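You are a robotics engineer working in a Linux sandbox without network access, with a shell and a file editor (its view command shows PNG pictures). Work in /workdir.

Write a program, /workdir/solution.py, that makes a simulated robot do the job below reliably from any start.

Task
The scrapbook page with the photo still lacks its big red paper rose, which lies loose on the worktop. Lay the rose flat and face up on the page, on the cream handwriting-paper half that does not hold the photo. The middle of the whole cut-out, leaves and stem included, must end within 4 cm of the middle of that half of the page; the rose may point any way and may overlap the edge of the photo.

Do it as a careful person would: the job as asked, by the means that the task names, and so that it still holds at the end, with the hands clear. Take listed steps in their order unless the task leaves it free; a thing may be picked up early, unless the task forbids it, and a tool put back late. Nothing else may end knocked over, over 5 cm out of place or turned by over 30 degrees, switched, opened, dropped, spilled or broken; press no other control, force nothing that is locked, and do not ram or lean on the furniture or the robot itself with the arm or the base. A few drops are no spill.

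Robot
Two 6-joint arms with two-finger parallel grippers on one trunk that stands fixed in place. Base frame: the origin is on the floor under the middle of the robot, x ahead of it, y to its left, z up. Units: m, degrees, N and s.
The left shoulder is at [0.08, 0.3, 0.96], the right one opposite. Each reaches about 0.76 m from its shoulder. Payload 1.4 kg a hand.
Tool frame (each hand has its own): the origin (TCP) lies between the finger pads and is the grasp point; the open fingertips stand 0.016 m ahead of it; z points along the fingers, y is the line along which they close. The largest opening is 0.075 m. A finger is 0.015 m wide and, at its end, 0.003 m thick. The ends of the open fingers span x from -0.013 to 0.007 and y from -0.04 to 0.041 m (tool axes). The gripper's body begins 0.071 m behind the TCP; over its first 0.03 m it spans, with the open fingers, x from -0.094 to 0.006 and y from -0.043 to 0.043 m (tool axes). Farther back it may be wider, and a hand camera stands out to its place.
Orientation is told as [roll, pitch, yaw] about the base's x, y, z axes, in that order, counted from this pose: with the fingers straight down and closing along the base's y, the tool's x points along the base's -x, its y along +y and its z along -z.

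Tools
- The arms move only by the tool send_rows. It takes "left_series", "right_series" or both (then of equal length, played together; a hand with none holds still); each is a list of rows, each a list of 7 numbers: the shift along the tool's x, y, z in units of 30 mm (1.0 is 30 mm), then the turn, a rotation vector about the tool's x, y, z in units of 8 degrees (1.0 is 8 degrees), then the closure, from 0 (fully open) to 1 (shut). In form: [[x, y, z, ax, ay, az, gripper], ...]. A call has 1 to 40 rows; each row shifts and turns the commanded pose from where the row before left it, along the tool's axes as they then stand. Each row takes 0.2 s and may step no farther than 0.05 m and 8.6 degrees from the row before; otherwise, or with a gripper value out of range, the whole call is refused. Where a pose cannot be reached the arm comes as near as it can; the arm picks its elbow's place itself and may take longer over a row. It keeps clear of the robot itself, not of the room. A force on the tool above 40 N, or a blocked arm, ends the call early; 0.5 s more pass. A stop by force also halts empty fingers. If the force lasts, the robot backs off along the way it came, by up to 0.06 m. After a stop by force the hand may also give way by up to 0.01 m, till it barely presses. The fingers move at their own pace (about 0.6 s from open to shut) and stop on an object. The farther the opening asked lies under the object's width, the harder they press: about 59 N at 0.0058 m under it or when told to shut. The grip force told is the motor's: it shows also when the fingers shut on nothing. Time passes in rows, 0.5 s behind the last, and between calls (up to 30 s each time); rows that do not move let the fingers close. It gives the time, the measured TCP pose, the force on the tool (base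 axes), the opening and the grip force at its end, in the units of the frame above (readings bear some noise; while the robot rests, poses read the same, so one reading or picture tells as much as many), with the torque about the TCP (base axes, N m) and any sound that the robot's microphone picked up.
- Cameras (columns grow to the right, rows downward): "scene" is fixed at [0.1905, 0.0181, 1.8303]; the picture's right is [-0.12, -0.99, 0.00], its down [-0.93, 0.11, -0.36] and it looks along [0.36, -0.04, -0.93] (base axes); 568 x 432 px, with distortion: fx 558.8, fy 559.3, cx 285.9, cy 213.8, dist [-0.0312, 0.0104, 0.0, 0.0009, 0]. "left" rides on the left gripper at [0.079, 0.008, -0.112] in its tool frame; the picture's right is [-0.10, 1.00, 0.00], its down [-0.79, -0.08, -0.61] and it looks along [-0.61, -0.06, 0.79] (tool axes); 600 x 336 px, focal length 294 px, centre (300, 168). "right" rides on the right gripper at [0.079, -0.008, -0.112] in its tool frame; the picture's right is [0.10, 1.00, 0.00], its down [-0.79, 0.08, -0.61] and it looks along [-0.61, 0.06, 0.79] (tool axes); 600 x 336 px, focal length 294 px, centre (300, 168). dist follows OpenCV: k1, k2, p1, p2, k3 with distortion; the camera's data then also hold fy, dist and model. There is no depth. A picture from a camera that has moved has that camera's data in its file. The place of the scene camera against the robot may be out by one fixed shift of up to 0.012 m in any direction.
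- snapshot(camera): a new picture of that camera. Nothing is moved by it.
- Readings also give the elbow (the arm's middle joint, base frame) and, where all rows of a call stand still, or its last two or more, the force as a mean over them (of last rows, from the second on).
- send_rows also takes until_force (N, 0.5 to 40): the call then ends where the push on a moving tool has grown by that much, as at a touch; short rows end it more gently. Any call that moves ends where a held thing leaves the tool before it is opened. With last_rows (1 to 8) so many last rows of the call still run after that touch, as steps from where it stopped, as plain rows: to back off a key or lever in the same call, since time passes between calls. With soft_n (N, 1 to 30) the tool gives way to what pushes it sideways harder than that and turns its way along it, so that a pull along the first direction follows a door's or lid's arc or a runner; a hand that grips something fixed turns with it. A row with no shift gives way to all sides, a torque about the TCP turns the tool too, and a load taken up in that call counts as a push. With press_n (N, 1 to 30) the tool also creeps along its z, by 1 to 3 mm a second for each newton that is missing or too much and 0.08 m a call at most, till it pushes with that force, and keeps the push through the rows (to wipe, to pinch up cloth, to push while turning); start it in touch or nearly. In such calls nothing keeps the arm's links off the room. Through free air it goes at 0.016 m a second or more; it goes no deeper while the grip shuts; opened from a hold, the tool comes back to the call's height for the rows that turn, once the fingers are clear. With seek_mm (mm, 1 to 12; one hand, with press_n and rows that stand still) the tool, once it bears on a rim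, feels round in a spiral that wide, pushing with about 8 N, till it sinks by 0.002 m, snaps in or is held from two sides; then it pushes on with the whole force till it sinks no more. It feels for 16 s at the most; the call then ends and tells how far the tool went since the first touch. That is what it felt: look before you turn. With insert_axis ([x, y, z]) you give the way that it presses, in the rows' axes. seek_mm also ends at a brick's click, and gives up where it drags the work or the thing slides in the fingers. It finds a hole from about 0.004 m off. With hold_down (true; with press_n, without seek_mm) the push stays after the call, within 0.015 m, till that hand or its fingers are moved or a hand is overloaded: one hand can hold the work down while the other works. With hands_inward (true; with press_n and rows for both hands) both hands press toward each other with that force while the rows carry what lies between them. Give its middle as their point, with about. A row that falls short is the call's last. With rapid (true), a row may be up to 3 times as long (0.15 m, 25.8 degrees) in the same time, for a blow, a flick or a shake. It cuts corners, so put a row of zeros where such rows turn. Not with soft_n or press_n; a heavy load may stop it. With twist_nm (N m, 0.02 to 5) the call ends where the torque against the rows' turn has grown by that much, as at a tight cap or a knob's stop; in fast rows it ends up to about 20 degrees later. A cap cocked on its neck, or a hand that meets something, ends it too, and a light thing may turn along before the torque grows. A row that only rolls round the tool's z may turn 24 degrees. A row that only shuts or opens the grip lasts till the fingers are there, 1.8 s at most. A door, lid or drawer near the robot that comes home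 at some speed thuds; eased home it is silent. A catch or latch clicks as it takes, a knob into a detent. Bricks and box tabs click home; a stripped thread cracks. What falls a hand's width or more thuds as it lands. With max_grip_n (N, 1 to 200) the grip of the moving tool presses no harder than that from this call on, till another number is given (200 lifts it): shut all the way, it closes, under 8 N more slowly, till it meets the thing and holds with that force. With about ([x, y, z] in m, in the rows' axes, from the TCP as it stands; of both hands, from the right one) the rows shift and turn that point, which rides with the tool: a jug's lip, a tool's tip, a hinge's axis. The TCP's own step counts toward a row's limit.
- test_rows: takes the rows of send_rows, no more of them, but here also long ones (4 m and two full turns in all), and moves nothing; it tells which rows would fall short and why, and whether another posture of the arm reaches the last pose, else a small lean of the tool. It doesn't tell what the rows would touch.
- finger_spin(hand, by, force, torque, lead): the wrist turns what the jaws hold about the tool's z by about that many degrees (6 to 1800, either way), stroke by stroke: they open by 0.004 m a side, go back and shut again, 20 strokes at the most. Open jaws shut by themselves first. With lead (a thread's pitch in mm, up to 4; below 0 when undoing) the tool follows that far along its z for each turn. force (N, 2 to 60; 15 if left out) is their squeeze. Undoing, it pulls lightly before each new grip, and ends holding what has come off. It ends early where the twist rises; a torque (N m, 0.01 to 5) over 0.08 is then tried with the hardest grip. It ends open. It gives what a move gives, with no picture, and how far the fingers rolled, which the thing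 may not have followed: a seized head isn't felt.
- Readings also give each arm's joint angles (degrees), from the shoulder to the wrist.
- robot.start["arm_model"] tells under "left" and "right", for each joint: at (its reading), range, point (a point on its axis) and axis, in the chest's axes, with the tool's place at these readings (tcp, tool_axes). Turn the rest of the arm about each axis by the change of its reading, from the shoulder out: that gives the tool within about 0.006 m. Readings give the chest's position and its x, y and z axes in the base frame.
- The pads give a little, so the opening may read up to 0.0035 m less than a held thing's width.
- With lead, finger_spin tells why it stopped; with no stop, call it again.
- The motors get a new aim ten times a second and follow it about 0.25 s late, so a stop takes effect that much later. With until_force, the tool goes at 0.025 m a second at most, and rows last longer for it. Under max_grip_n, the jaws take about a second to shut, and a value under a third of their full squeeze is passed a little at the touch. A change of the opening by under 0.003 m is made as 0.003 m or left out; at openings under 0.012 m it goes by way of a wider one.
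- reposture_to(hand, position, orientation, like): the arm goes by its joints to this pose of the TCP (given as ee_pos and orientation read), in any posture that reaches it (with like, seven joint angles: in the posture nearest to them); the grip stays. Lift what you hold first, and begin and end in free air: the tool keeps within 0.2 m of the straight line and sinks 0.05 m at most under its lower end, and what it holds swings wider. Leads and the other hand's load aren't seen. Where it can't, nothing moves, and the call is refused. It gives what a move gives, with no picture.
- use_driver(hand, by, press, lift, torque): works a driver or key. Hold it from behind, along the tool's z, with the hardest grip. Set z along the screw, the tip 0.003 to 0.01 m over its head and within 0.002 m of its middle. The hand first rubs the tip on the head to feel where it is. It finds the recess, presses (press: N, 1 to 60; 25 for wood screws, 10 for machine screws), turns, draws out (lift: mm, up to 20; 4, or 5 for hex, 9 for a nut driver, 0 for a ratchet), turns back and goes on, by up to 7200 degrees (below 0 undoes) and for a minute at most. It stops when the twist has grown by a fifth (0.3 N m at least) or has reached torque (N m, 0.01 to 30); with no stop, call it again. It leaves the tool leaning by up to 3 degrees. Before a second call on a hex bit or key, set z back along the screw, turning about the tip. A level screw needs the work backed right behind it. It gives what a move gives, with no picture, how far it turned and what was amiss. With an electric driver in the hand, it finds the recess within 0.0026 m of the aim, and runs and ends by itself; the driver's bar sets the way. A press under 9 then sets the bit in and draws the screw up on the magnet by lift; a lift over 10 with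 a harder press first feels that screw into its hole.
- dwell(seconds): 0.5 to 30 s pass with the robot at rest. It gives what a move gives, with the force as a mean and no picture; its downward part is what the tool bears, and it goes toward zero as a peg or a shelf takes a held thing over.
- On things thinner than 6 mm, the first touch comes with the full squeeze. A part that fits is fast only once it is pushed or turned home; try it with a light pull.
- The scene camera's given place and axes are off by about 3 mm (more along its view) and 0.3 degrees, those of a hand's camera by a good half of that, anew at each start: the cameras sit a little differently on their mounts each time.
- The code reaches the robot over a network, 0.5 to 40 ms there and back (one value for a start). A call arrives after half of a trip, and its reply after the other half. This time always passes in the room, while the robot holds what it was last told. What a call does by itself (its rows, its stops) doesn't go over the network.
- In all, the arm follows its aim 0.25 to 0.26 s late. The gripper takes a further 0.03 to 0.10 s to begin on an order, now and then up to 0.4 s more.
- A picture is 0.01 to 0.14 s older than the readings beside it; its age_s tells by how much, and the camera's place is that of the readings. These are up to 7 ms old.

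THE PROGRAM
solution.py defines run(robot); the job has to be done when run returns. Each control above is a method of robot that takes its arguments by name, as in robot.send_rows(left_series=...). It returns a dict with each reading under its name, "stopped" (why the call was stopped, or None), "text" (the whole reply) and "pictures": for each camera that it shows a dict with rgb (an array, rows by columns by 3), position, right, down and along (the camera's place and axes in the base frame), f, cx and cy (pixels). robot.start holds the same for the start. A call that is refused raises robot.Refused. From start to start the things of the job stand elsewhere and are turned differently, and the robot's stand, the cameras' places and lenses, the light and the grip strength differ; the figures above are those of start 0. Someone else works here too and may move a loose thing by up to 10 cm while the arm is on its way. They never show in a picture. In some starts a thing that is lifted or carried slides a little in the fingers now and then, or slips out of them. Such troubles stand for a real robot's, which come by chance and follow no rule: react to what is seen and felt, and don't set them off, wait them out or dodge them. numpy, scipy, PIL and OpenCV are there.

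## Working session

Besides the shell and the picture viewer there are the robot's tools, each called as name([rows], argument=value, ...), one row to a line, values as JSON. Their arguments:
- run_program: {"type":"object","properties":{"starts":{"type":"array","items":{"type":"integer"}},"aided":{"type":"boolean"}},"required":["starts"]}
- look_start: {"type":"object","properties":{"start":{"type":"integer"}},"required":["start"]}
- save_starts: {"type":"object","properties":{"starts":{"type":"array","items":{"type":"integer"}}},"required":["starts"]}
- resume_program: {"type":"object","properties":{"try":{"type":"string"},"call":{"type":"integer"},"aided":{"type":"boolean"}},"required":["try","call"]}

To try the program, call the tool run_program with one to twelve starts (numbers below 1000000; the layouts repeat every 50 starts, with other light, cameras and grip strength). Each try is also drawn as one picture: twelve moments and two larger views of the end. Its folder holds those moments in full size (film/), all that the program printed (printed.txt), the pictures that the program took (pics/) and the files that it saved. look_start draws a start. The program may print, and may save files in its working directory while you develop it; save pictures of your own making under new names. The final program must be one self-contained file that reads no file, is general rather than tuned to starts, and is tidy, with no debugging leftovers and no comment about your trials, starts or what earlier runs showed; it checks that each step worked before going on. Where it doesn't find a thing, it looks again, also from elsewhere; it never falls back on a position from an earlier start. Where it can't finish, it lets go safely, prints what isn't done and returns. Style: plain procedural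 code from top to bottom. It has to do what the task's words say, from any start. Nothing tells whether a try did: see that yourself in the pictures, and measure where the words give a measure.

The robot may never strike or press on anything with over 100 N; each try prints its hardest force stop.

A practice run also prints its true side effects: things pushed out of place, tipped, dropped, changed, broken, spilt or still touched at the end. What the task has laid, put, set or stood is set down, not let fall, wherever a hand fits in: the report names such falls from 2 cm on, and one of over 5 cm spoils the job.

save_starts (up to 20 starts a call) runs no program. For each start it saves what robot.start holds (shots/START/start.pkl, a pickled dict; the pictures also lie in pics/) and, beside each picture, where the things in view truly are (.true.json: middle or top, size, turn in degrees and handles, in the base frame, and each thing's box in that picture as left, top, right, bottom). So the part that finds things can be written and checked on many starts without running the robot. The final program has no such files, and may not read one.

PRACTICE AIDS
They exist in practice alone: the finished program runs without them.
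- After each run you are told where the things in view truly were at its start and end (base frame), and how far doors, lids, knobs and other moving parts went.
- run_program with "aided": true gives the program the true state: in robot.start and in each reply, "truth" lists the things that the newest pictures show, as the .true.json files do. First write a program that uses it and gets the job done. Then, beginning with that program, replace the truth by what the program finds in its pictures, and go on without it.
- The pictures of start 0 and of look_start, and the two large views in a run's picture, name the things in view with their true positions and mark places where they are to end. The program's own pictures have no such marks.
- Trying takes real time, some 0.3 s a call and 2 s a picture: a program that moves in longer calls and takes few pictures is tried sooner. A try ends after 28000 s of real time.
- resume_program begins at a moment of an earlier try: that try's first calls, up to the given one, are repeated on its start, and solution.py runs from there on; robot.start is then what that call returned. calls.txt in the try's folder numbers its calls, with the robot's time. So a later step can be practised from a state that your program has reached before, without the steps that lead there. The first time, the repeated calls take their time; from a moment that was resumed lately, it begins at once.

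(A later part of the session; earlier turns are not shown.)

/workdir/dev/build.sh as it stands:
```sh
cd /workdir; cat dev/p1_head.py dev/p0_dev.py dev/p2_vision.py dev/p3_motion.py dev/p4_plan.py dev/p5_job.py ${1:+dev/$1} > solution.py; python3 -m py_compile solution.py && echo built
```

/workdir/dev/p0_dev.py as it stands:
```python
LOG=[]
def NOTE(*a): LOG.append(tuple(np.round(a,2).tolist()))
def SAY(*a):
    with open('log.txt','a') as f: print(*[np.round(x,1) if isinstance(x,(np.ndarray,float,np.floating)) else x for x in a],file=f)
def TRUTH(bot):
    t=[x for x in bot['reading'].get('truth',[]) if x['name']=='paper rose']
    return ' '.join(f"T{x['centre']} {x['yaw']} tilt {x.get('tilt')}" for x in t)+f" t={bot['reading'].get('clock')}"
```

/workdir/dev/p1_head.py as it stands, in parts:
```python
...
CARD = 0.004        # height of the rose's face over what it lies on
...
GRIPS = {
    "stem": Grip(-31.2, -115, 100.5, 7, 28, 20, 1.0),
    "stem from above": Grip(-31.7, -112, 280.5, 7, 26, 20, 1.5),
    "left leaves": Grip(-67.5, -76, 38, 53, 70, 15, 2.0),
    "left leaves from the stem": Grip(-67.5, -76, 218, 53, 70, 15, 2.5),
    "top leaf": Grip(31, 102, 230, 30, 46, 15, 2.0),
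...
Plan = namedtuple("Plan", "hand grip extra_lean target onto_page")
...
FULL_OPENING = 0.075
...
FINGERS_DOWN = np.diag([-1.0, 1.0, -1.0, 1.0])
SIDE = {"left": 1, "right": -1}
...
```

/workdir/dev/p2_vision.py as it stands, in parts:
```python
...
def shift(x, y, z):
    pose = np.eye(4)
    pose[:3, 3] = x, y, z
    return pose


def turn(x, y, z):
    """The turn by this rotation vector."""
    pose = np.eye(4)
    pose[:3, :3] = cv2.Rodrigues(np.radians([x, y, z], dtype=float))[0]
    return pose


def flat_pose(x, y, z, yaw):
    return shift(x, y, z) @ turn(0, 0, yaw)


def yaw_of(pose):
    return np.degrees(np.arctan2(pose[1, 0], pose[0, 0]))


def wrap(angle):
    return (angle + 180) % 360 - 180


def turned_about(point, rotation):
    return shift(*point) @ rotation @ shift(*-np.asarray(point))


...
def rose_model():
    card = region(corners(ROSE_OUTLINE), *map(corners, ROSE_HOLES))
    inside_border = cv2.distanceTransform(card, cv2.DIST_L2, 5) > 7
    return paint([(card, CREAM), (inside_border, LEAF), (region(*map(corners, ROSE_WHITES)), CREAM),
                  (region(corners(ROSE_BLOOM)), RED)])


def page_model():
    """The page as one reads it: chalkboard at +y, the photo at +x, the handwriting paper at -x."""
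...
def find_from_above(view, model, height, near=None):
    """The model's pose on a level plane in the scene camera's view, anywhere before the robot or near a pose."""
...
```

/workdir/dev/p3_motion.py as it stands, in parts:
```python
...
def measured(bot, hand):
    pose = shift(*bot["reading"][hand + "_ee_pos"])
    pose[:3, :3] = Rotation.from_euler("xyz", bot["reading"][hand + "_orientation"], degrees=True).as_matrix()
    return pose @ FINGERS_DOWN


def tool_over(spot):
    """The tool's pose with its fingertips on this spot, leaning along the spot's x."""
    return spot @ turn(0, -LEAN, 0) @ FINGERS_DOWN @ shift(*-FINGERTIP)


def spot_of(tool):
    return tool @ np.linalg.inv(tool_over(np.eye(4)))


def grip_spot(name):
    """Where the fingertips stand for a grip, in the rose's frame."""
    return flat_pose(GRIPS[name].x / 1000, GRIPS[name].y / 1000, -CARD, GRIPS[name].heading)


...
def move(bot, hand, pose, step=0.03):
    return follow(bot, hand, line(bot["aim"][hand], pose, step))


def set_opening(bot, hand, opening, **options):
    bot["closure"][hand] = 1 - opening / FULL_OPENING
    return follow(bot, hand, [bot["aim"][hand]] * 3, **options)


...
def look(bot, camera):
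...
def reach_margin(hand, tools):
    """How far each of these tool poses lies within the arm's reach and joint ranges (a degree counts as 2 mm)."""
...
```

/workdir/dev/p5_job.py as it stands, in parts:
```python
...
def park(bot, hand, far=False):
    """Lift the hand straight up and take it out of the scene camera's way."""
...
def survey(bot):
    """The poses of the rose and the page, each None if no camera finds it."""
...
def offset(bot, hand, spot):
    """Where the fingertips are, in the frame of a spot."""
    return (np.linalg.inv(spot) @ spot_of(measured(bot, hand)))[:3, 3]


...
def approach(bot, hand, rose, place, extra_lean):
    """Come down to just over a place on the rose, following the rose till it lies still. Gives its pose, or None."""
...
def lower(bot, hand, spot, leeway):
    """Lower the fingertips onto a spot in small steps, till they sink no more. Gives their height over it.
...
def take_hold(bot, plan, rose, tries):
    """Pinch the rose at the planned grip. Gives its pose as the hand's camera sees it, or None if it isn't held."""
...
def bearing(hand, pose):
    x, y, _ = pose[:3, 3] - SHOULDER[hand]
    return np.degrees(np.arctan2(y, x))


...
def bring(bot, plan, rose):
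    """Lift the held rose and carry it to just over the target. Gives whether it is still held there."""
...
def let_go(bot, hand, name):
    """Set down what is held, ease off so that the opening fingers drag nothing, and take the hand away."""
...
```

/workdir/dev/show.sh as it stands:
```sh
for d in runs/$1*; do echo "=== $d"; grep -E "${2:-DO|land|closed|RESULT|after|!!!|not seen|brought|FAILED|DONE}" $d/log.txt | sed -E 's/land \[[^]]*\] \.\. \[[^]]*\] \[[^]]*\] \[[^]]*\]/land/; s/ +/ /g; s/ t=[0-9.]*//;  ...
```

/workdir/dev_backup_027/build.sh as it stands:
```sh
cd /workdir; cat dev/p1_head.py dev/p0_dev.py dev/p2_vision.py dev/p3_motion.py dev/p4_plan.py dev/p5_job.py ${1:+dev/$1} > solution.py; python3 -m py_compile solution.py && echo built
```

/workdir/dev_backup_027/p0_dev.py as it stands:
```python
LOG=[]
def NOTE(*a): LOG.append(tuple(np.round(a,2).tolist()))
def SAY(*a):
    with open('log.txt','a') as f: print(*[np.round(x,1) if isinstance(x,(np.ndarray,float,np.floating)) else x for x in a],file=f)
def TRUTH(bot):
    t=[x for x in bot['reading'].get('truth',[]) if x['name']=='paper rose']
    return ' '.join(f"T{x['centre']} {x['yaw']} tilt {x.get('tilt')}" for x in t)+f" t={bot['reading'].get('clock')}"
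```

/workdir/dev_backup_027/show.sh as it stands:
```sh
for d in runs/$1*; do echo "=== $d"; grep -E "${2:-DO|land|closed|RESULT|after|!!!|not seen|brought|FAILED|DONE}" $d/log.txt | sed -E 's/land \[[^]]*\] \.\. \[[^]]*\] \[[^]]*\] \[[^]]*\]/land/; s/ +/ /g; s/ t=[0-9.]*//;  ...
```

```bash
cd /workdir && cat > dev/ex14.py <<'E'
def hook(bot,hand,rose,at,lean,skew=0,pivot=(-36,-78),swing=30,ease=0,closure=0.95):
    p=rose@shift(at[0]/1000,at[1]/1000,-CARD); head=bearing(hand,p)+skew
    place=flat_pose(at[0]/1000,at[1]/1000,-CARD,head-yaw_of(rose))
    bot['closure'][hand]=closure
    r=approach(bot,hand,rose,place,lean-40)
    if r is None: SAY('RESULT no approach'); return
    z0=lower(bot,hand,r@place,0.0015)
    bot['aim'][hand]=bot['aim'][hand]; 
    if ease: move(bot,hand,shift(0,0,ease/1000)@bot['aim'][hand])
    pts=[(r@turned_about(np.r_[pivot,0]/1000,turn(0,0,a))@place)[:3,3] for a in np.linspace(0,swing,16)]
    tr=[]
    for i,(a,b) in enumerate(zip(pts,pts[1:])):
        err=(a-spot_of(measured(bot,hand))[:3,3])
        if i%3==2:
            look(bot,hand); t=[x for x in bot['reading']['truth'] if x['name']=='paper rose']
            tr.append((np.round(err*1000).astype(int).tolist(),(t[0]['yaw'],t[0].get('tilt')) if t else None))
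        if not move(bot,hand,shift(*(b-a+0.5*err*[1,1,0]))@bot['aim'][hand]): break
    SAY('   trace',round(z0*1000,1),*tr)
def restore(bot,page,yaw,x=0.585):
    for _ in range(3):
        rose=find_from_above(look(bot,'scene'),bot['rose'],0.904)
        if abs(wrap(yaw_of(rose)-yaw))<14 and abs(rose[0,3]-x)<0.035: return rose
        target=flat_pose(x,page[1,3]-0.38,0.904,yaw)
        best=max(((min(reach_margin('right',q@grip_spot(n)@tool_over(shift(0,0,0.02)@turn(0,-e,0))) for q in (rose,target))-e*0.003-0.02*GRIPS[n].price,n,e) for n in GRIPS for e in (0,5)))
        plan=Plan('right',best[1],best[2],target,False)
        r=take_hold(bot,plan,rose,0)
        if r is not None: bring(bot,plan,r)
        let_go(bot,'right',plan.grip)
    return find_from_above(look(bot,'scene'),bot['rose'],0.904)
def run(robot):
    bot = {"robot": robot, "reading": robot.start, "closure": dict.fromkeys(SIDE, 0.0),
           "rose": rose_model(), "page": page_model()}
    bot["aim"] = {hand: measured(bot, hand) for hand in SIDE}
    hand='right'; park(bot,hand); park(bot,'left')
    rose,page=survey(bot)
    for t in TESTS:
        rose=restore(bot,page,YAW)
        hook(bot,hand,rose,**t)
        park(bot,hand)
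        new=find_from_above(look(bot,'scene'),bot['rose'],0.904); SAY('RESULT',t,'from',round(yaw_of(rose)),'turned',round(wrap(yaw_of(new)-yaw_of(rose))),'moved',((new-rose)[:2,3]*1000).round())
YAW=35
TESTS=[dict(at=a,lean=l,ease=e) for l,e in ((40,0),(48,0),(40,4)) for a in ((53,89),(58,97),(62,106),(60,116))]
E
sh dev/build.sh ex14.py
```

```text
built
```

run_program(starts=[5,22], aided=true)

```text
start 5: the program ran to its end; ended at 415 s after 508 calls; force stops 0; side effects: none; picture: runs/036_start5/film.png
truly, at the start (base frame, m): paper rose middle [0.564, -0.319, 0.903], turned 33.0 degrees; scrapbook page middle [0.57, 0.05, 0.9], turned -90.0 degrees; park photo middle [0.522, 0.008, 0.901], turned -90.0 degrees; foam square middle [0.683, 0.319, 0.901], turned -90.0 degrees; foam square middle [0.683, 0.331, 0.901], turned -90.0 degrees; foam square middle [0.683, 0.343, 0.901], turned -90.0 degrees; foam square middle [0.683, 0.356, 0.901], turned -90.0 degrees; foam square middle [0.695, 0.294, 0.901], turned -90.0 degrees; foam square middle [0.695, 0.306, 0.901], turned -90.0 degrees; foam square middle [0.695, 0.281, 0.901], turned -90.0 degrees; foam square middle [0.695, 0.319, 0.901], turned -90.0 degrees; foam square middle [0.695, 0.331, 0.901], turned -90.0 degrees; foam square middle [0.695, 0.343, 0.901], turned -90.0 degrees; foam square middle [0.695, 0.356, 0.901], turned -90.0 degrees; foam square middle [0.708, 0.294, 0.901], turned -90.0 degrees; foam square middle [0.708, 0.306, 0.901], turned -90.0 degrees
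truly, at the end (base frame, m): paper rose middle [0.6, -0.333, 0.903], turned 30.0 degrees; scrapbook page middle [0.57, 0.05, 0.9], turned -90.0 degrees; top right drawer unit drawer middle [0.627, -0.55, 0.779], slid to 0.0 (shut 0.0, open 0.475); foam square middle [0.683, 0.356, 0.901], turned -90.0 degrees; top left drawer unit drawer middle [0.627, 0.65, 0.779], slid to 0.0 (shut 0.0, open 0.475); foam square middle [0.683, 0.343, 0.901], turned -90.0 degrees; foam square middle [0.695, 0.356, 0.901], turned -90.0 degrees; foam square middle [0.683, 0.331, 0.901], turned -90.0 degrees; foam square middle [0.695, 0.343, 0.901], turned -90.0 degrees; foam square middle [0.683, 0.319, 0.901], turned -90.0 degrees; foam square middle [0.695, 0.331, 0.901], turned -90.0 degrees; foam square middle [0.708, 0.356, 0.901], turned -90.0 degrees; foam square middle [0.708, 0.343, 0.901], turned -90.0 degrees; foam square middle [0.695, 0.319, 0.901], turned -90.0 degrees; foam square middle [0.708, 0.331, 0.901], turned -90.0 degrees; foam square middle [0.72, 0.356, 0.901], turned -90.0 degrees
truly, parts that move: top right drawer unit drawer slides from 0 (shut) to 475 (open) mm: 0 at the start, 0 to 0 on the way, 0 at the end; top left drawer unit drawer slides from 0 (shut) to 475 (open) mm: 0 at the start, 0 to 0 on the way, 0 at the end; top middle drawer unit drawer slides from 0 (shut) to 475 (open) mm: 0 at the start, 0 to 0 on the way, 0 at the end; second middle drawer unit drawer slides from 0 (shut) to 475 (open) mm: 0 at the start, 0 to 0 on the way, 0 at the end; second right drawer unit drawer slides from 0 (shut) to 475 (open) mm: 0 at the start, 0 to 0 on the way, 0 at the end

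start 22: the program ran to its end; ended at 438 s after 537 calls; force stops 0; side effects: none; picture: runs/036_start22/film.png
truly, at the start (base frame, m): paper rose middle [0.58, -0.26, 0.903], turned 52.0 degrees; scrapbook page middle [0.57, 0.1, 0.9], turned -90.0 degrees; park photo middle [0.522, 0.058, 0.901], turned -90.0 degrees; foam square middle [0.683, 0.369, 0.901], turned -90.0 degrees; foam square middle [0.683, 0.381, 0.901], turned -90.0 degrees; foam square middle [0.683, 0.393, 0.901], turned -90.0 degrees; foam square middle [0.695, 0.331, 0.901], turned -90.0 degrees; foam square middle [0.683, 0.406, 0.901], turned -90.0 degrees; foam square middle [0.695, 0.344, 0.901], turned -90.0 degrees; top middle drawer unit drawer middle [0.627, 0.1, 0.779], slid to 0.0 (shut 0.0, open 0.475); foam square middle [0.695, 0.356, 0.901], turned -90.0 degrees; foam square middle [0.695, 0.369, 0.901], turned -90.0 degrees; top right drawer unit drawer middle [0.627, -0.5, 0.779], slid to 0.0 (shut 0.0, open 0.475); foam square middle [0.695, 0.381, 0.901], turned -90.0 degrees; foam square middle [0.695, 0.393, 0.901], turned -90.0 degrees; foam square middle [0.708, 0.307, 0.901], turned -90.0 degrees
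truly, at the end (base frame, m): paper rose middle [0.584, -0.291, 0.903], turned 35.0 degrees; scrapbook page middle [0.57, 0.1, 0.9], turned -90.0 degrees; foam square middle [0.683, 0.406, 0.901], turned -90.0 degrees; foam square middle [0.683, 0.393, 0.901], turned -90.0 degrees; foam square middle [0.683, 0.381, 0.901], turned -90.0 degrees; top right drawer unit drawer middle [0.627, -0.5, 0.779], slid to 0.0 (shut 0.0, open 0.475); foam square middle [0.695, 0.406, 0.901], turned -90.0 degrees; foam square middle [0.683, 0.369, 0.901], turned -90.0 degrees; foam square middle [0.695, 0.393, 0.901], turned -90.0 degrees; foam square middle [0.695, 0.381, 0.901], turned -90.0 degrees; foam square middle [0.708, 0.406, 0.901], turned -90.0 degrees; foam square middle [0.695, 0.369, 0.901], turned -90.0 degrees; foam square middle [0.708, 0.393, 0.901], turned -90.0 degrees; foam square middle [0.695, 0.356, 0.901], turned -90.0 degrees; foam square middle [0.708, 0.381, 0.901], turned -90.0 degrees; foam square middle [0.695, 0.344, 0.901], turned -90.0 degrees
truly, parts that move: top middle drawer unit drawer slides from 0 (shut) to 475 (open) mm: 0 at the start, 0 to 0 on the way, 0 at the end; top right drawer unit drawer slides from 0 (shut) to 475 (open) mm: 0 at the start, 0 to 0 on the way, 0 at the end; second right drawer unit drawer slides from 0 (shut) to 475 (open) mm: 0 at the start, 0 to 0 on the way, 0 at the end
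```

```bash
cd /workdir && sh dev/build.sh; sh dev/show.sh 036 'RESULT|trace|!!!' 220 | tr -d "'"
```

```text
built
=== runs/036_start22
 trace -0.2 ([-9, -2, 1], (35.0, 0)) ([-2, -1, -2], (35.0, 0)) ([2, 0, 3], (35.0, 0)) ([1, 0, 4], (35.0, 0)) ([1, 0, 5], (35.0, 0))
RESULT {at: (53, 89), lean: 40, ease: 0} from 35 turned 0 moved [-0. -0.]
 trace -0.5 ([-10, -2, 1], (35.0, 0)) ([-1, -2, -2], (35.0, 0)) ([1, -1, 3], (35.0, 0)) ([-1, 0, 4], (35.0, 0)) ([1, 0, 5], (35.0, 0))
RESULT {at: (58, 97), lean: 40, ease: 0} from 35 turned 0 moved [-0. 0.]
 trace -0.4 ([-11, -2, 1], (35.0, 0)) ([-1, -2, -1], (35.0, 0)) ([1, 1, 4], (35.0, 0)) ([0, 1, 5], (35.0, 0)) ([1, 0, 6], (35.0, 0))
RESULT {at: (62, 106), lean: 40, ease: 0} from 35 turned 0 moved [-0. -0.]
 trace -0.1 ([-11, -3, 1], (35.0, 0)) ([0, -2, 2], (53.0, 0)) ([0, 1, 3], (54.0, 0)) ([0, 0, 4], (54.0, 0)) ([1, 0, 5], (54.0, 0))
RESULT {at: (60, 116), lean: 40, ease: 0} from 35 turned 19 moved [24. 9.]
 trace -1.7 ([-5, -1, 2], (35.0, 0)) ([1, 0, -1], (35.0, 0)) ([2, -1, 4], (35.0, 0)) ([1, 0, 5], (35.0, 0)) ([1, 0, 6], (35.0, 0))
RESULT {at: (53, 89), lean: 48, ease: 0} from 34 turned 1 moved [-5. -1.]
 trace -0.7 ([-8, -2, 1], (35.0, 0)) ([1, -1, -1], (35.0, 0)) ([1, -1, 4], (35.0, 0)) ([1, 1, 5], (35.0, 0)) ([1, 1, 6], (35.0, 0))
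RESULT {at: (58, 97), lean: 48, ease: 0} from 35 turned 0 moved [0. 0.]
 trace -1.7 ([-6, -2, 1], (35.0, 0)) ([3, 1, 4], (35.0, 0)) ([1, -1, 4], (35.0, 0)) ([1, 0, 6], (35.0, 0)) ([1, 0, 7], (35.0, 0))
RESULT {at: (62, 106), lean: 48, ease: 0} from 35 turned 0 moved [-0. 0.]
 trace -0.9 ([-5, -2, 1], (35.0, 0)) ([1, -1, 3], (35.0, 0)) ([0, 1, 4], (35.0, 0)) ([1, 2, 5], (35.0, 0)) ([2, 1, 6], (35.0, 0))
RESULT {at: (60, 116), lean: 48, ease: 0} from 35 turned 0 moved [-0. -0.]
 trace -0.5 ([-8, -1, 1], (35.0, 0)) ([-1, -1, -2], (35.0, 0)) ([1, 0, 3], (35.0, 0)) ([1, 0, 4], (35.0, 0)) ([1, 1, 5], (35.0, 0))
RESULT {at: (53, 89), lean: 40, ease: 4} from 35 turned 0 moved [-2. -1.]
 trace -0.1 ([-7, -2, -1], (35.0, 0)) ([0, 0, -2], (35.0, 0)) ([2, 0, 2], (35.0, 0)) ([0, 0, 3], (35.0, 0)) ([1, 1, 4], (35.0, 0))
RESULT {at: (58, 97), lean: 40, ease: 4} from 35 turned 0 moved [0. -0.]
 trace -0.2 ([-7, -1, 0], (35.0, 0)) ([0, -1, -2], (35.0, 0)) ([2, 0, 3], (35.0, 0)) ([1, 1, 4], (35.0, 0)) ([1, 0, 4], (35.0, 0))
RESULT {at: (62, 106), lean: 40, ease: 4} from 35 turned 0 moved [-0. 0.]
 trace 0.2 ([-5, -1, 0], (35.0, 0)) ([3, 0, 1], (35.0, 0)) ([1, 0, 2], (35.0, 0)) ([0, 1, 4], (35.0, 0)) ([1, 0, 5], (35.0, 0))
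RESULT {at: (60, 116), lean: 40, ease: 4} from 35 turned 0 moved [0. 0.]
=== runs/036_start5
 trace 0.1 ([-10, -2, 0], (33.0, 0)) ([-2, -2, -4], (35.0, 0)) ([4, 2, 1], (35.0, 0)) ([1, 1, 1], (35.0, 0)) ([0, 0, 2], (35.0, 0))
RESULT {at: (53, 89), lean: 40, ease: 0} from 33 turned 2 moved [-0. -0.]
 trace -0.2 ([-12, -3, 0], (35.0, 0)) ([-2, -2, -4], (35.0, 0)) ([1, 0, 1], (35.0, 0)) ([2, 1, 2], (35.0, 0)) ([0, 1, 2], (35.0, 0))
RESULT {at: (58, 97), lean: 40, ease: 0} from 35 turned 0 moved [-0. -0.]
 trace 0.0 ([-12, -3, 0], (35.0, 0)) ([-3, -2, -4], (35.0, 0)) ([0, 0, 1], (35.0, 0)) ([1, 1, 1], (35.0, 0)) ([1, 1, 2], (35.0, 0))
RESULT {at: (62, 106), lean: 40, ease: 0} from 35 turned 0 moved [-0. -0.]
 trace 0.3 ([-11, -3, -1], (35.0, 0)) ([2, -1, 0], (35.0, 0)) ([1, 1, 0], (35.0, 0)) ([0, 1, 1], (35.0, 0)) ([1, 1, 2], (35.0, 0))
RESULT {at: (60, 116), lean: 40, ease: 0} from 35 turned 0 moved [-0. -0.]
 trace -0.4 ([-8, -2, 0], (35.0, 0)) ([0, 1, -3], (35.0, 0)) ([0, -1, 1], (35.0, 0)) ([0, 0, 2], (35.0, 0)) ([1, 0, 3], (35.0, 0))
RESULT {at: (53, 89), lean: 48, ease: 0} from 35 turned 0 moved [-0. 0.]
 trace 0.1 ([-7, -2, 0], (35.0, 0)) ([0, 0, -4], (35.0, 0)) ([0, 0, 0], (35.0, 0)) ([1, 0, 1], (35.0, 0)) ([0, 0, 2], (35.0, 0))
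RESULT {at: (58, 97), lean: 48, ease: 0} from 35 turned 0 moved [-0. 0.]
 trace 0.1 ([-6, -2, 0], (35.0, 0)) ([0, 2, -4], (35.0, 0)) ([0, 0, 1], (35.0, 0)) ([0, 0, 1], (35.0, 0)) ([1, 1, 2], (35.0, 0))
RESULT {at: (62, 106), lean: 48, ease: 0} from 35 turned 0 moved [-0. -0.]
 trace 0.4 ([-5, -1, -1], (35.0, 0)) ([0, -1, 0], (35.0, 0)) ([0, 0, 0], (35.0, 0)) ([0, 1, 1], (35.0, 0)) ([2, 1, 2], (35.0, 0))
RESULT {at: (60, 116), lean: 48, ease: 0} from 35 turned 0 moved [-0. 0.]
 trace -0.6 ([-8, -2, 0], (35.0, 0)) ([-1, -2, -3], (35.0, 0)) ([3, 1, 1], (35.0, 0)) ([0, 1, 2], (35.0, 0)) ([0, 1, 2], (35.0, 0))
RESULT {at: (53, 89), lean: 40, ease: 4} from 35 turned 0 moved [0. -0.]
 trace -0.4 ([-8, -2, 0], (35.0, 0)) ([1, 0, 0], (41.0, 8)) ([0, 0, 1], (48.0, 2)) ([1, 0, 2], (57.0, 4)) ([-1, -1, -2], (59.0, 0))
RESULT {at: (58, 97), lean: 40, ease: 4} from 35 turned 24 moved [-26. -17.]
 trace 0.5 ([-8, -1, -1], (30.0, 0)) ([-2, -2, -4], (30.0, 0)) ([-1, -1, 0], (30.0, 0)) ([1, -1, 1], (30.0, 0)) ([1, 0, 1], (30.0, 0))
RESULT {at: (62, 106), lean: 40, ease: 4} from 30 turned 0 moved [-0. -0.]
 trace 0.8 ([-5, -1, -1], (30.0, 0)) ([2, -1, -1], (30.0, 0)) ([1, 1, -1], (30.0, 0)) ([0, 1, 0], (30.0, 0)) ([0, 1, 1], (30.0, 0))
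RESULT {at: (60, 116), lean: 40, ease: 4} from 30 turned 0 moved [0. 0.]
```

```bash
cd /workdir && cat > dev/ex15.py <<'E'
def T(bot):
    t=[x for x in bot['reading']['truth'] if x['name']=='paper rose']
    return (np.round(np.array(t[0]['centre'])*1000).astype(int).tolist(),t[0]['yaw'],t[0].get('tilt')) if t else None
def scoop(bot,hand,rose,at,heading,lean,roll=90,w=0.012,push=0.04,force=4,pull=0.07):
    place=flat_pose(at[0]/1000,at[1]/1000,-CARD,heading)@shift(-0.012,0,0)
    bot['closure'][hand]=1-w/FULL_OPENING
    r=approach(bot,hand,rose,place@shift(-0.02,0,0),0)
    if r is None: SAY('RESULT no approach'); return
    blade=turn(0,-lean,0)@FINGERS_DOWN@turn(0,0,roll)@shift(0.003,np.sign(roll)*(w/2+0.003),-0.0167)
    SAY('   margin',reach_margin(hand,r@place@blade)*1000,reach_margin(hand,r@place@shift(push,0,0)@blade)*1000)
    move(bot,hand,shift(0,0,0.03)@bot['aim'][hand])
    move(bot,hand,r@place@shift(0,0,0.045)@blade)
    move(bot,hand,r@place@shift(0,0,0.018)@blade,0.01)
    spot=r@place@shift(*spot_of(blade)[:3,3])
    z0=lower(bot,hand,spot,0.005); look(bot,hand); tr=[T(bot)]
    n=int(push/0.005)
    for i in range(n):
        x,y,z=offset(bot,hand,spot@shift(0.005*i,0,0))
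        if not move(bot,hand,shift(*spot[:3,:3]@[0.005-x/2,-y/2,0])@bot['aim'][hand]): break
        if i%2: look(bot,hand); tr.append((np.round(offset(bot,hand,spot)*1000).astype(int).tolist(),T(bot)))
    SAY('   trace',round(z0*1000,1),*tr)
    if pull:
        set_opening(bot,hand,0,max_grip_n=force); look(bot,hand); SAY('   closed',bot['reading']['right_width']*1000,T(bot))
        move(bot,hand,shift(0,0,0.008)@bot['aim'][hand],0.004); look(bot,hand); SAY('   lifted',bot['reading']['right_width']*1000,T(bot))
        move(bot,hand,shift(*spot[:3,0]*-pull)@bot['aim'][hand],0.008); look(bot,hand); SAY('   pulled',bot['reading']['right_width']*1000,T(bot))
        set_opening(bot,hand,w,max_grip_n=200)
    move(bot,hand,shift(*spot[:3,0]*-0.04)@bot['aim'][hand],0.008)
def run(robot):
    bot = {"robot": robot, "reading": robot.start, "closure": dict.fromkeys(SIDE, 0.0),
           "rose": rose_model(), "page": page_model()}
    bot["aim"] = {hand: measured(bot, hand) for hand in SIDE}
    hand='right'; park(bot,hand); park(bot,'left')
    rose,page=survey(bot)
    for t in TESTS:
        scoop(bot,hand,rose,**t)
        park(bot,hand)
        new=find_from_above(look(bot,'scene'),bot['rose'],0.904); SAY('RESULT',t,'from',round(yaw_of(rose)),'turned',round(wrap(yaw_of(new)-yaw_of(rose))),'moved',((new-rose)[:2,3]*1000).round()); rose=new
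TESTS=[dict(at=(-78,32),heading=325,lean=55),dict(at=(18,108),heading=325,lean=55),dict(at=(-83,-55),heading=312,lean=50)]
E
sh dev/build.sh ex15.py
```

```text
built
```

resume_program(try="034_start37", call=17, aided=true)

```text
start 37: the program ran to its end; ended at 139 s after 131 calls; force stops 0; side effects: none; picture: runs/037_start37/film.png
truly, at the start (base frame, m): paper rose middle [0.618, -0.366, 0.903], turned 37.0 degrees; scrapbook page middle [0.62, 0.05, 0.9], turned -90.0 degrees; foam square middle [0.733, 0.319, 0.901], turned -90.0 degrees; foam square middle [0.733, 0.331, 0.901], turned -90.0 degrees; foam square middle [0.733, 0.343, 0.901], turned -90.0 degrees; park photo middle [0.572, 0.008, 0.901], turned -90.0 degrees; foam square middle [0.733, 0.356, 0.901], turned -90.0 degrees; foam square middle [0.745, 0.294, 0.901], turned -90.0 degrees; foam square middle [0.745, 0.306, 0.901], turned -90.0 degrees; foam square middle [0.745, 0.281, 0.901], turned -90.0 degrees; foam square middle [0.745, 0.319, 0.901], turned -90.0 degrees; foam square middle [0.745, 0.331, 0.901], turned -90.0 degrees; foam square middle [0.745, 0.343, 0.901], turned -90.0 degrees; foam square middle [0.745, 0.356, 0.901], turned -90.0 degrees; foam square middle [0.758, 0.294, 0.901], turned -90.0 degrees; foam square middle [0.758, 0.306, 0.901], turned -90.0 degrees
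truly, at the end (base frame, m): paper rose middle [0.752, -0.342, 0.903], turned 53.0 degrees; scrapbook page middle [0.62, 0.05, 0.9], turned -90.0 degrees; top right drawer unit drawer middle [0.677, -0.55, 0.779], slid to 0.0 (shut 0.0, open 0.475); top left drawer unit drawer middle [0.677, 0.65, 0.779], slid to 0.0 (shut 0.0, open 0.475); foam square middle [0.733, 0.356, 0.901], turned -90.0 degrees; foam square middle [0.733, 0.343, 0.901], turned -90.0 degrees; foam square middle [0.733, 0.331, 0.901], turned -90.0 degrees; foam square middle [0.745, 0.356, 0.901], turned -90.0 degrees; foam square middle [0.733, 0.319, 0.901], turned -90.0 degrees; foam square middle [0.745, 0.343, 0.901], turned -90.0 degrees; foam square middle [0.745, 0.331, 0.901], turned -90.0 degrees; foam square middle [0.758, 0.356, 0.901], turned -90.0 degrees
truly, parts that move: top right drawer unit drawer slides from 0 (shut) to 475 (open) mm: 0 at the start, 0 to 0 on the way, 0 at the end; top left drawer unit drawer slides from 0 (shut) to 475 (open) mm: 0 at the start, 0 to 0 on the way, 0 at the end; second right drawer unit drawer slides from 0 (shut) to 475 (open) mm: 0 at the start, 0 to 0 on the way, 0 at the end; top middle drawer unit drawer slides from 0 (shut) to 475 (open) mm: 0 at the start, 0 to 0 on the way, 0 at the end; second middle drawer unit drawer slides from 0 (shut) to 475 (open) mm: 0 at the start, 0 to 0 on the way, 0 at the end
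```

```bash
cd /workdir && sh dev/build.sh; ls runs | tail -1; sh dev/show.sh 037 'RESULT|trace|!!!|margin|closed|lifted|pulled|land' 330 | tr -d "'"; ls runs/037*/pics | grep png | tr '\n' ' '
```

```text
built
037_start37
=== runs/037_start37
 margin 69.9 68.4
 land [1.2, -0.5, 2.0, 11.5] [-0.2, -0.5, 2.8]
 trace 2.0 ([697, -347, 903], 36.0, 0) ([9, -1, 2], ([697, -347, 903], 36.0, 0)) ([22, 0, 2], ([704, -347, 903], 41.0, 0)) ([30, 2, 2], ([711, -345, 903], 45.0, 0)) ([40, 0, 2], ([718, -343, 903], 50.0, 0))
 closed 0.0 ([719, -343, 903], 50.0, 0)
 lifted 0.0 ([719, -343, 903], 50.0, 0)
 pulled 0.0 ([719, -343, 903], 50.0, 0)
RESULT {at: (-78, 32), heading: 325, lean: 55} from 37 turned 14 moved [21. 4.]
 margin 73.3 71.6
 land [0.9, -0.2, 1.6, 11.1] [-1.8, -0.2, 2.4]
 trace 1.6 ([719, -343, 903], 50.0, 0) ([9, -2, 1], ([719, -343, 903], 50.0, 0)) ([20, 3, 1], ([722, -339, 903], 48.0, 0)) ([30, 0, 1], ([729, -342, 903], 46.0, 0)) ([40, -1, 1], ([736, -344, 903], 44.0, 0))
 closed 0.0 ([738, -345, 903], 43.0, 0)
 lifted 0.0 ([738, -345, 903], 43.0, 0)
 pulled 0.0 ([738, -345, 903], 43.0, 0)
RESULT {at: (18, 108), heading: 325, lean: 55} from 51 turned -7 moved [19. -1.]
 margin 50.9 12.6
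 land [1.1, 0.3, 2.1, 15.6] [1.7, -0.2, 2.7]
 trace 2.1 ([738, -345, 903], 43.0, 0) ([10, -1, 2], ([738, -345, 903], 43.0, 0)) ([21, -2, 2], ([741, -344, 903], 45.0, 0)) ([31, -1, 2], ([746, -343, 903], 49.0, 0)) ([39, 0, 2], ([750, -342, 903], 52.0, 0))
 closed 0.0 ([752, -342, 903], 53.0, 0)
 lifted 0.0 ([752, -342, 903], 53.0, 0)
 pulled 0.0 ([752, -342, 903], 53.0, 0)
RESULT {at: (-83, -55), heading: 312, lean: 50} from 44 turned 10 moved [13. 3.]
022_scene.png 029_scene.png 031_right.png 034_right.png 049_right.png 052_right.png 055_right.png 059_right.png 062_right.png 064_right.png 066_right.png 069_right.png 076_scene.png 078_right.png 081_right.png 096_right.png 099_right.png 102_right.png 106_right.png 109_right.png 111_right.png 113_right.png 116_right.png 123_scene.png 125_right.png 127_right.png 144_right.png 147_right.png 150_right.png 153_right.png 156_right.png 159_right.png 161_right.png 163_right.png 170_scene.png 
```

```bash
cd /workdir && ls && ls dev && wc -l dev/p*.py solution.py && cat dev/build.sh
```

```text
__pycache__
dev
dev_backup_027
pics
runs
shots
solution.py
start0
al.py
avg.py
build.sh
ex1.py
ex10.py
ex11.py
ex12.py
ex13.py
ex14.py
ex15.py
ex2.py
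ex3.py
ex4.py
ex5.py
ex6.py
ex7.py
ex8.py
ex9.py
kin.py
lib.py
mont.py
mv.py
ov.py
ov0.png
ov1.png
p0_dev.py
p1_head.py
p2_vision.py
p3_motion.py
p4_plan.py
p5_job.py
page_avg.png
poly.py
reach.py
rects.pkl
rose_avg.png
rose_sharp.png
show.sh
syn.pkl
t_c2.py
t_cand.py
t_clear.py
t_cover.py
t_far.py
t_foot.py
t_foot2.py
t_grips.py
t_hand.py
t_park.py
t_plan.py
t_reach.py
t_scene.py
t_search.py
t_sweep.py
t_sweep2.py
t_syn.py
t_syn2.py
v.png
    7 dev/p0_dev.py
   76 dev/p1_head.py
  234 dev/p2_vision.py
  111 dev/p3_motion.py
   48 dev/p4_plan.py
  219 dev/p5_job.py
   14 dev/poly.py
  695 solution.py
 1404 total
cd /workdir; cat dev/p1_head.py dev/p0_dev.py dev/p2_vision.py dev/p3_motion.py dev/p4_plan.py dev/p5_job.py ${1:+dev/$1} > solution.py; python3 -m py_compile solution.py && echo built
```

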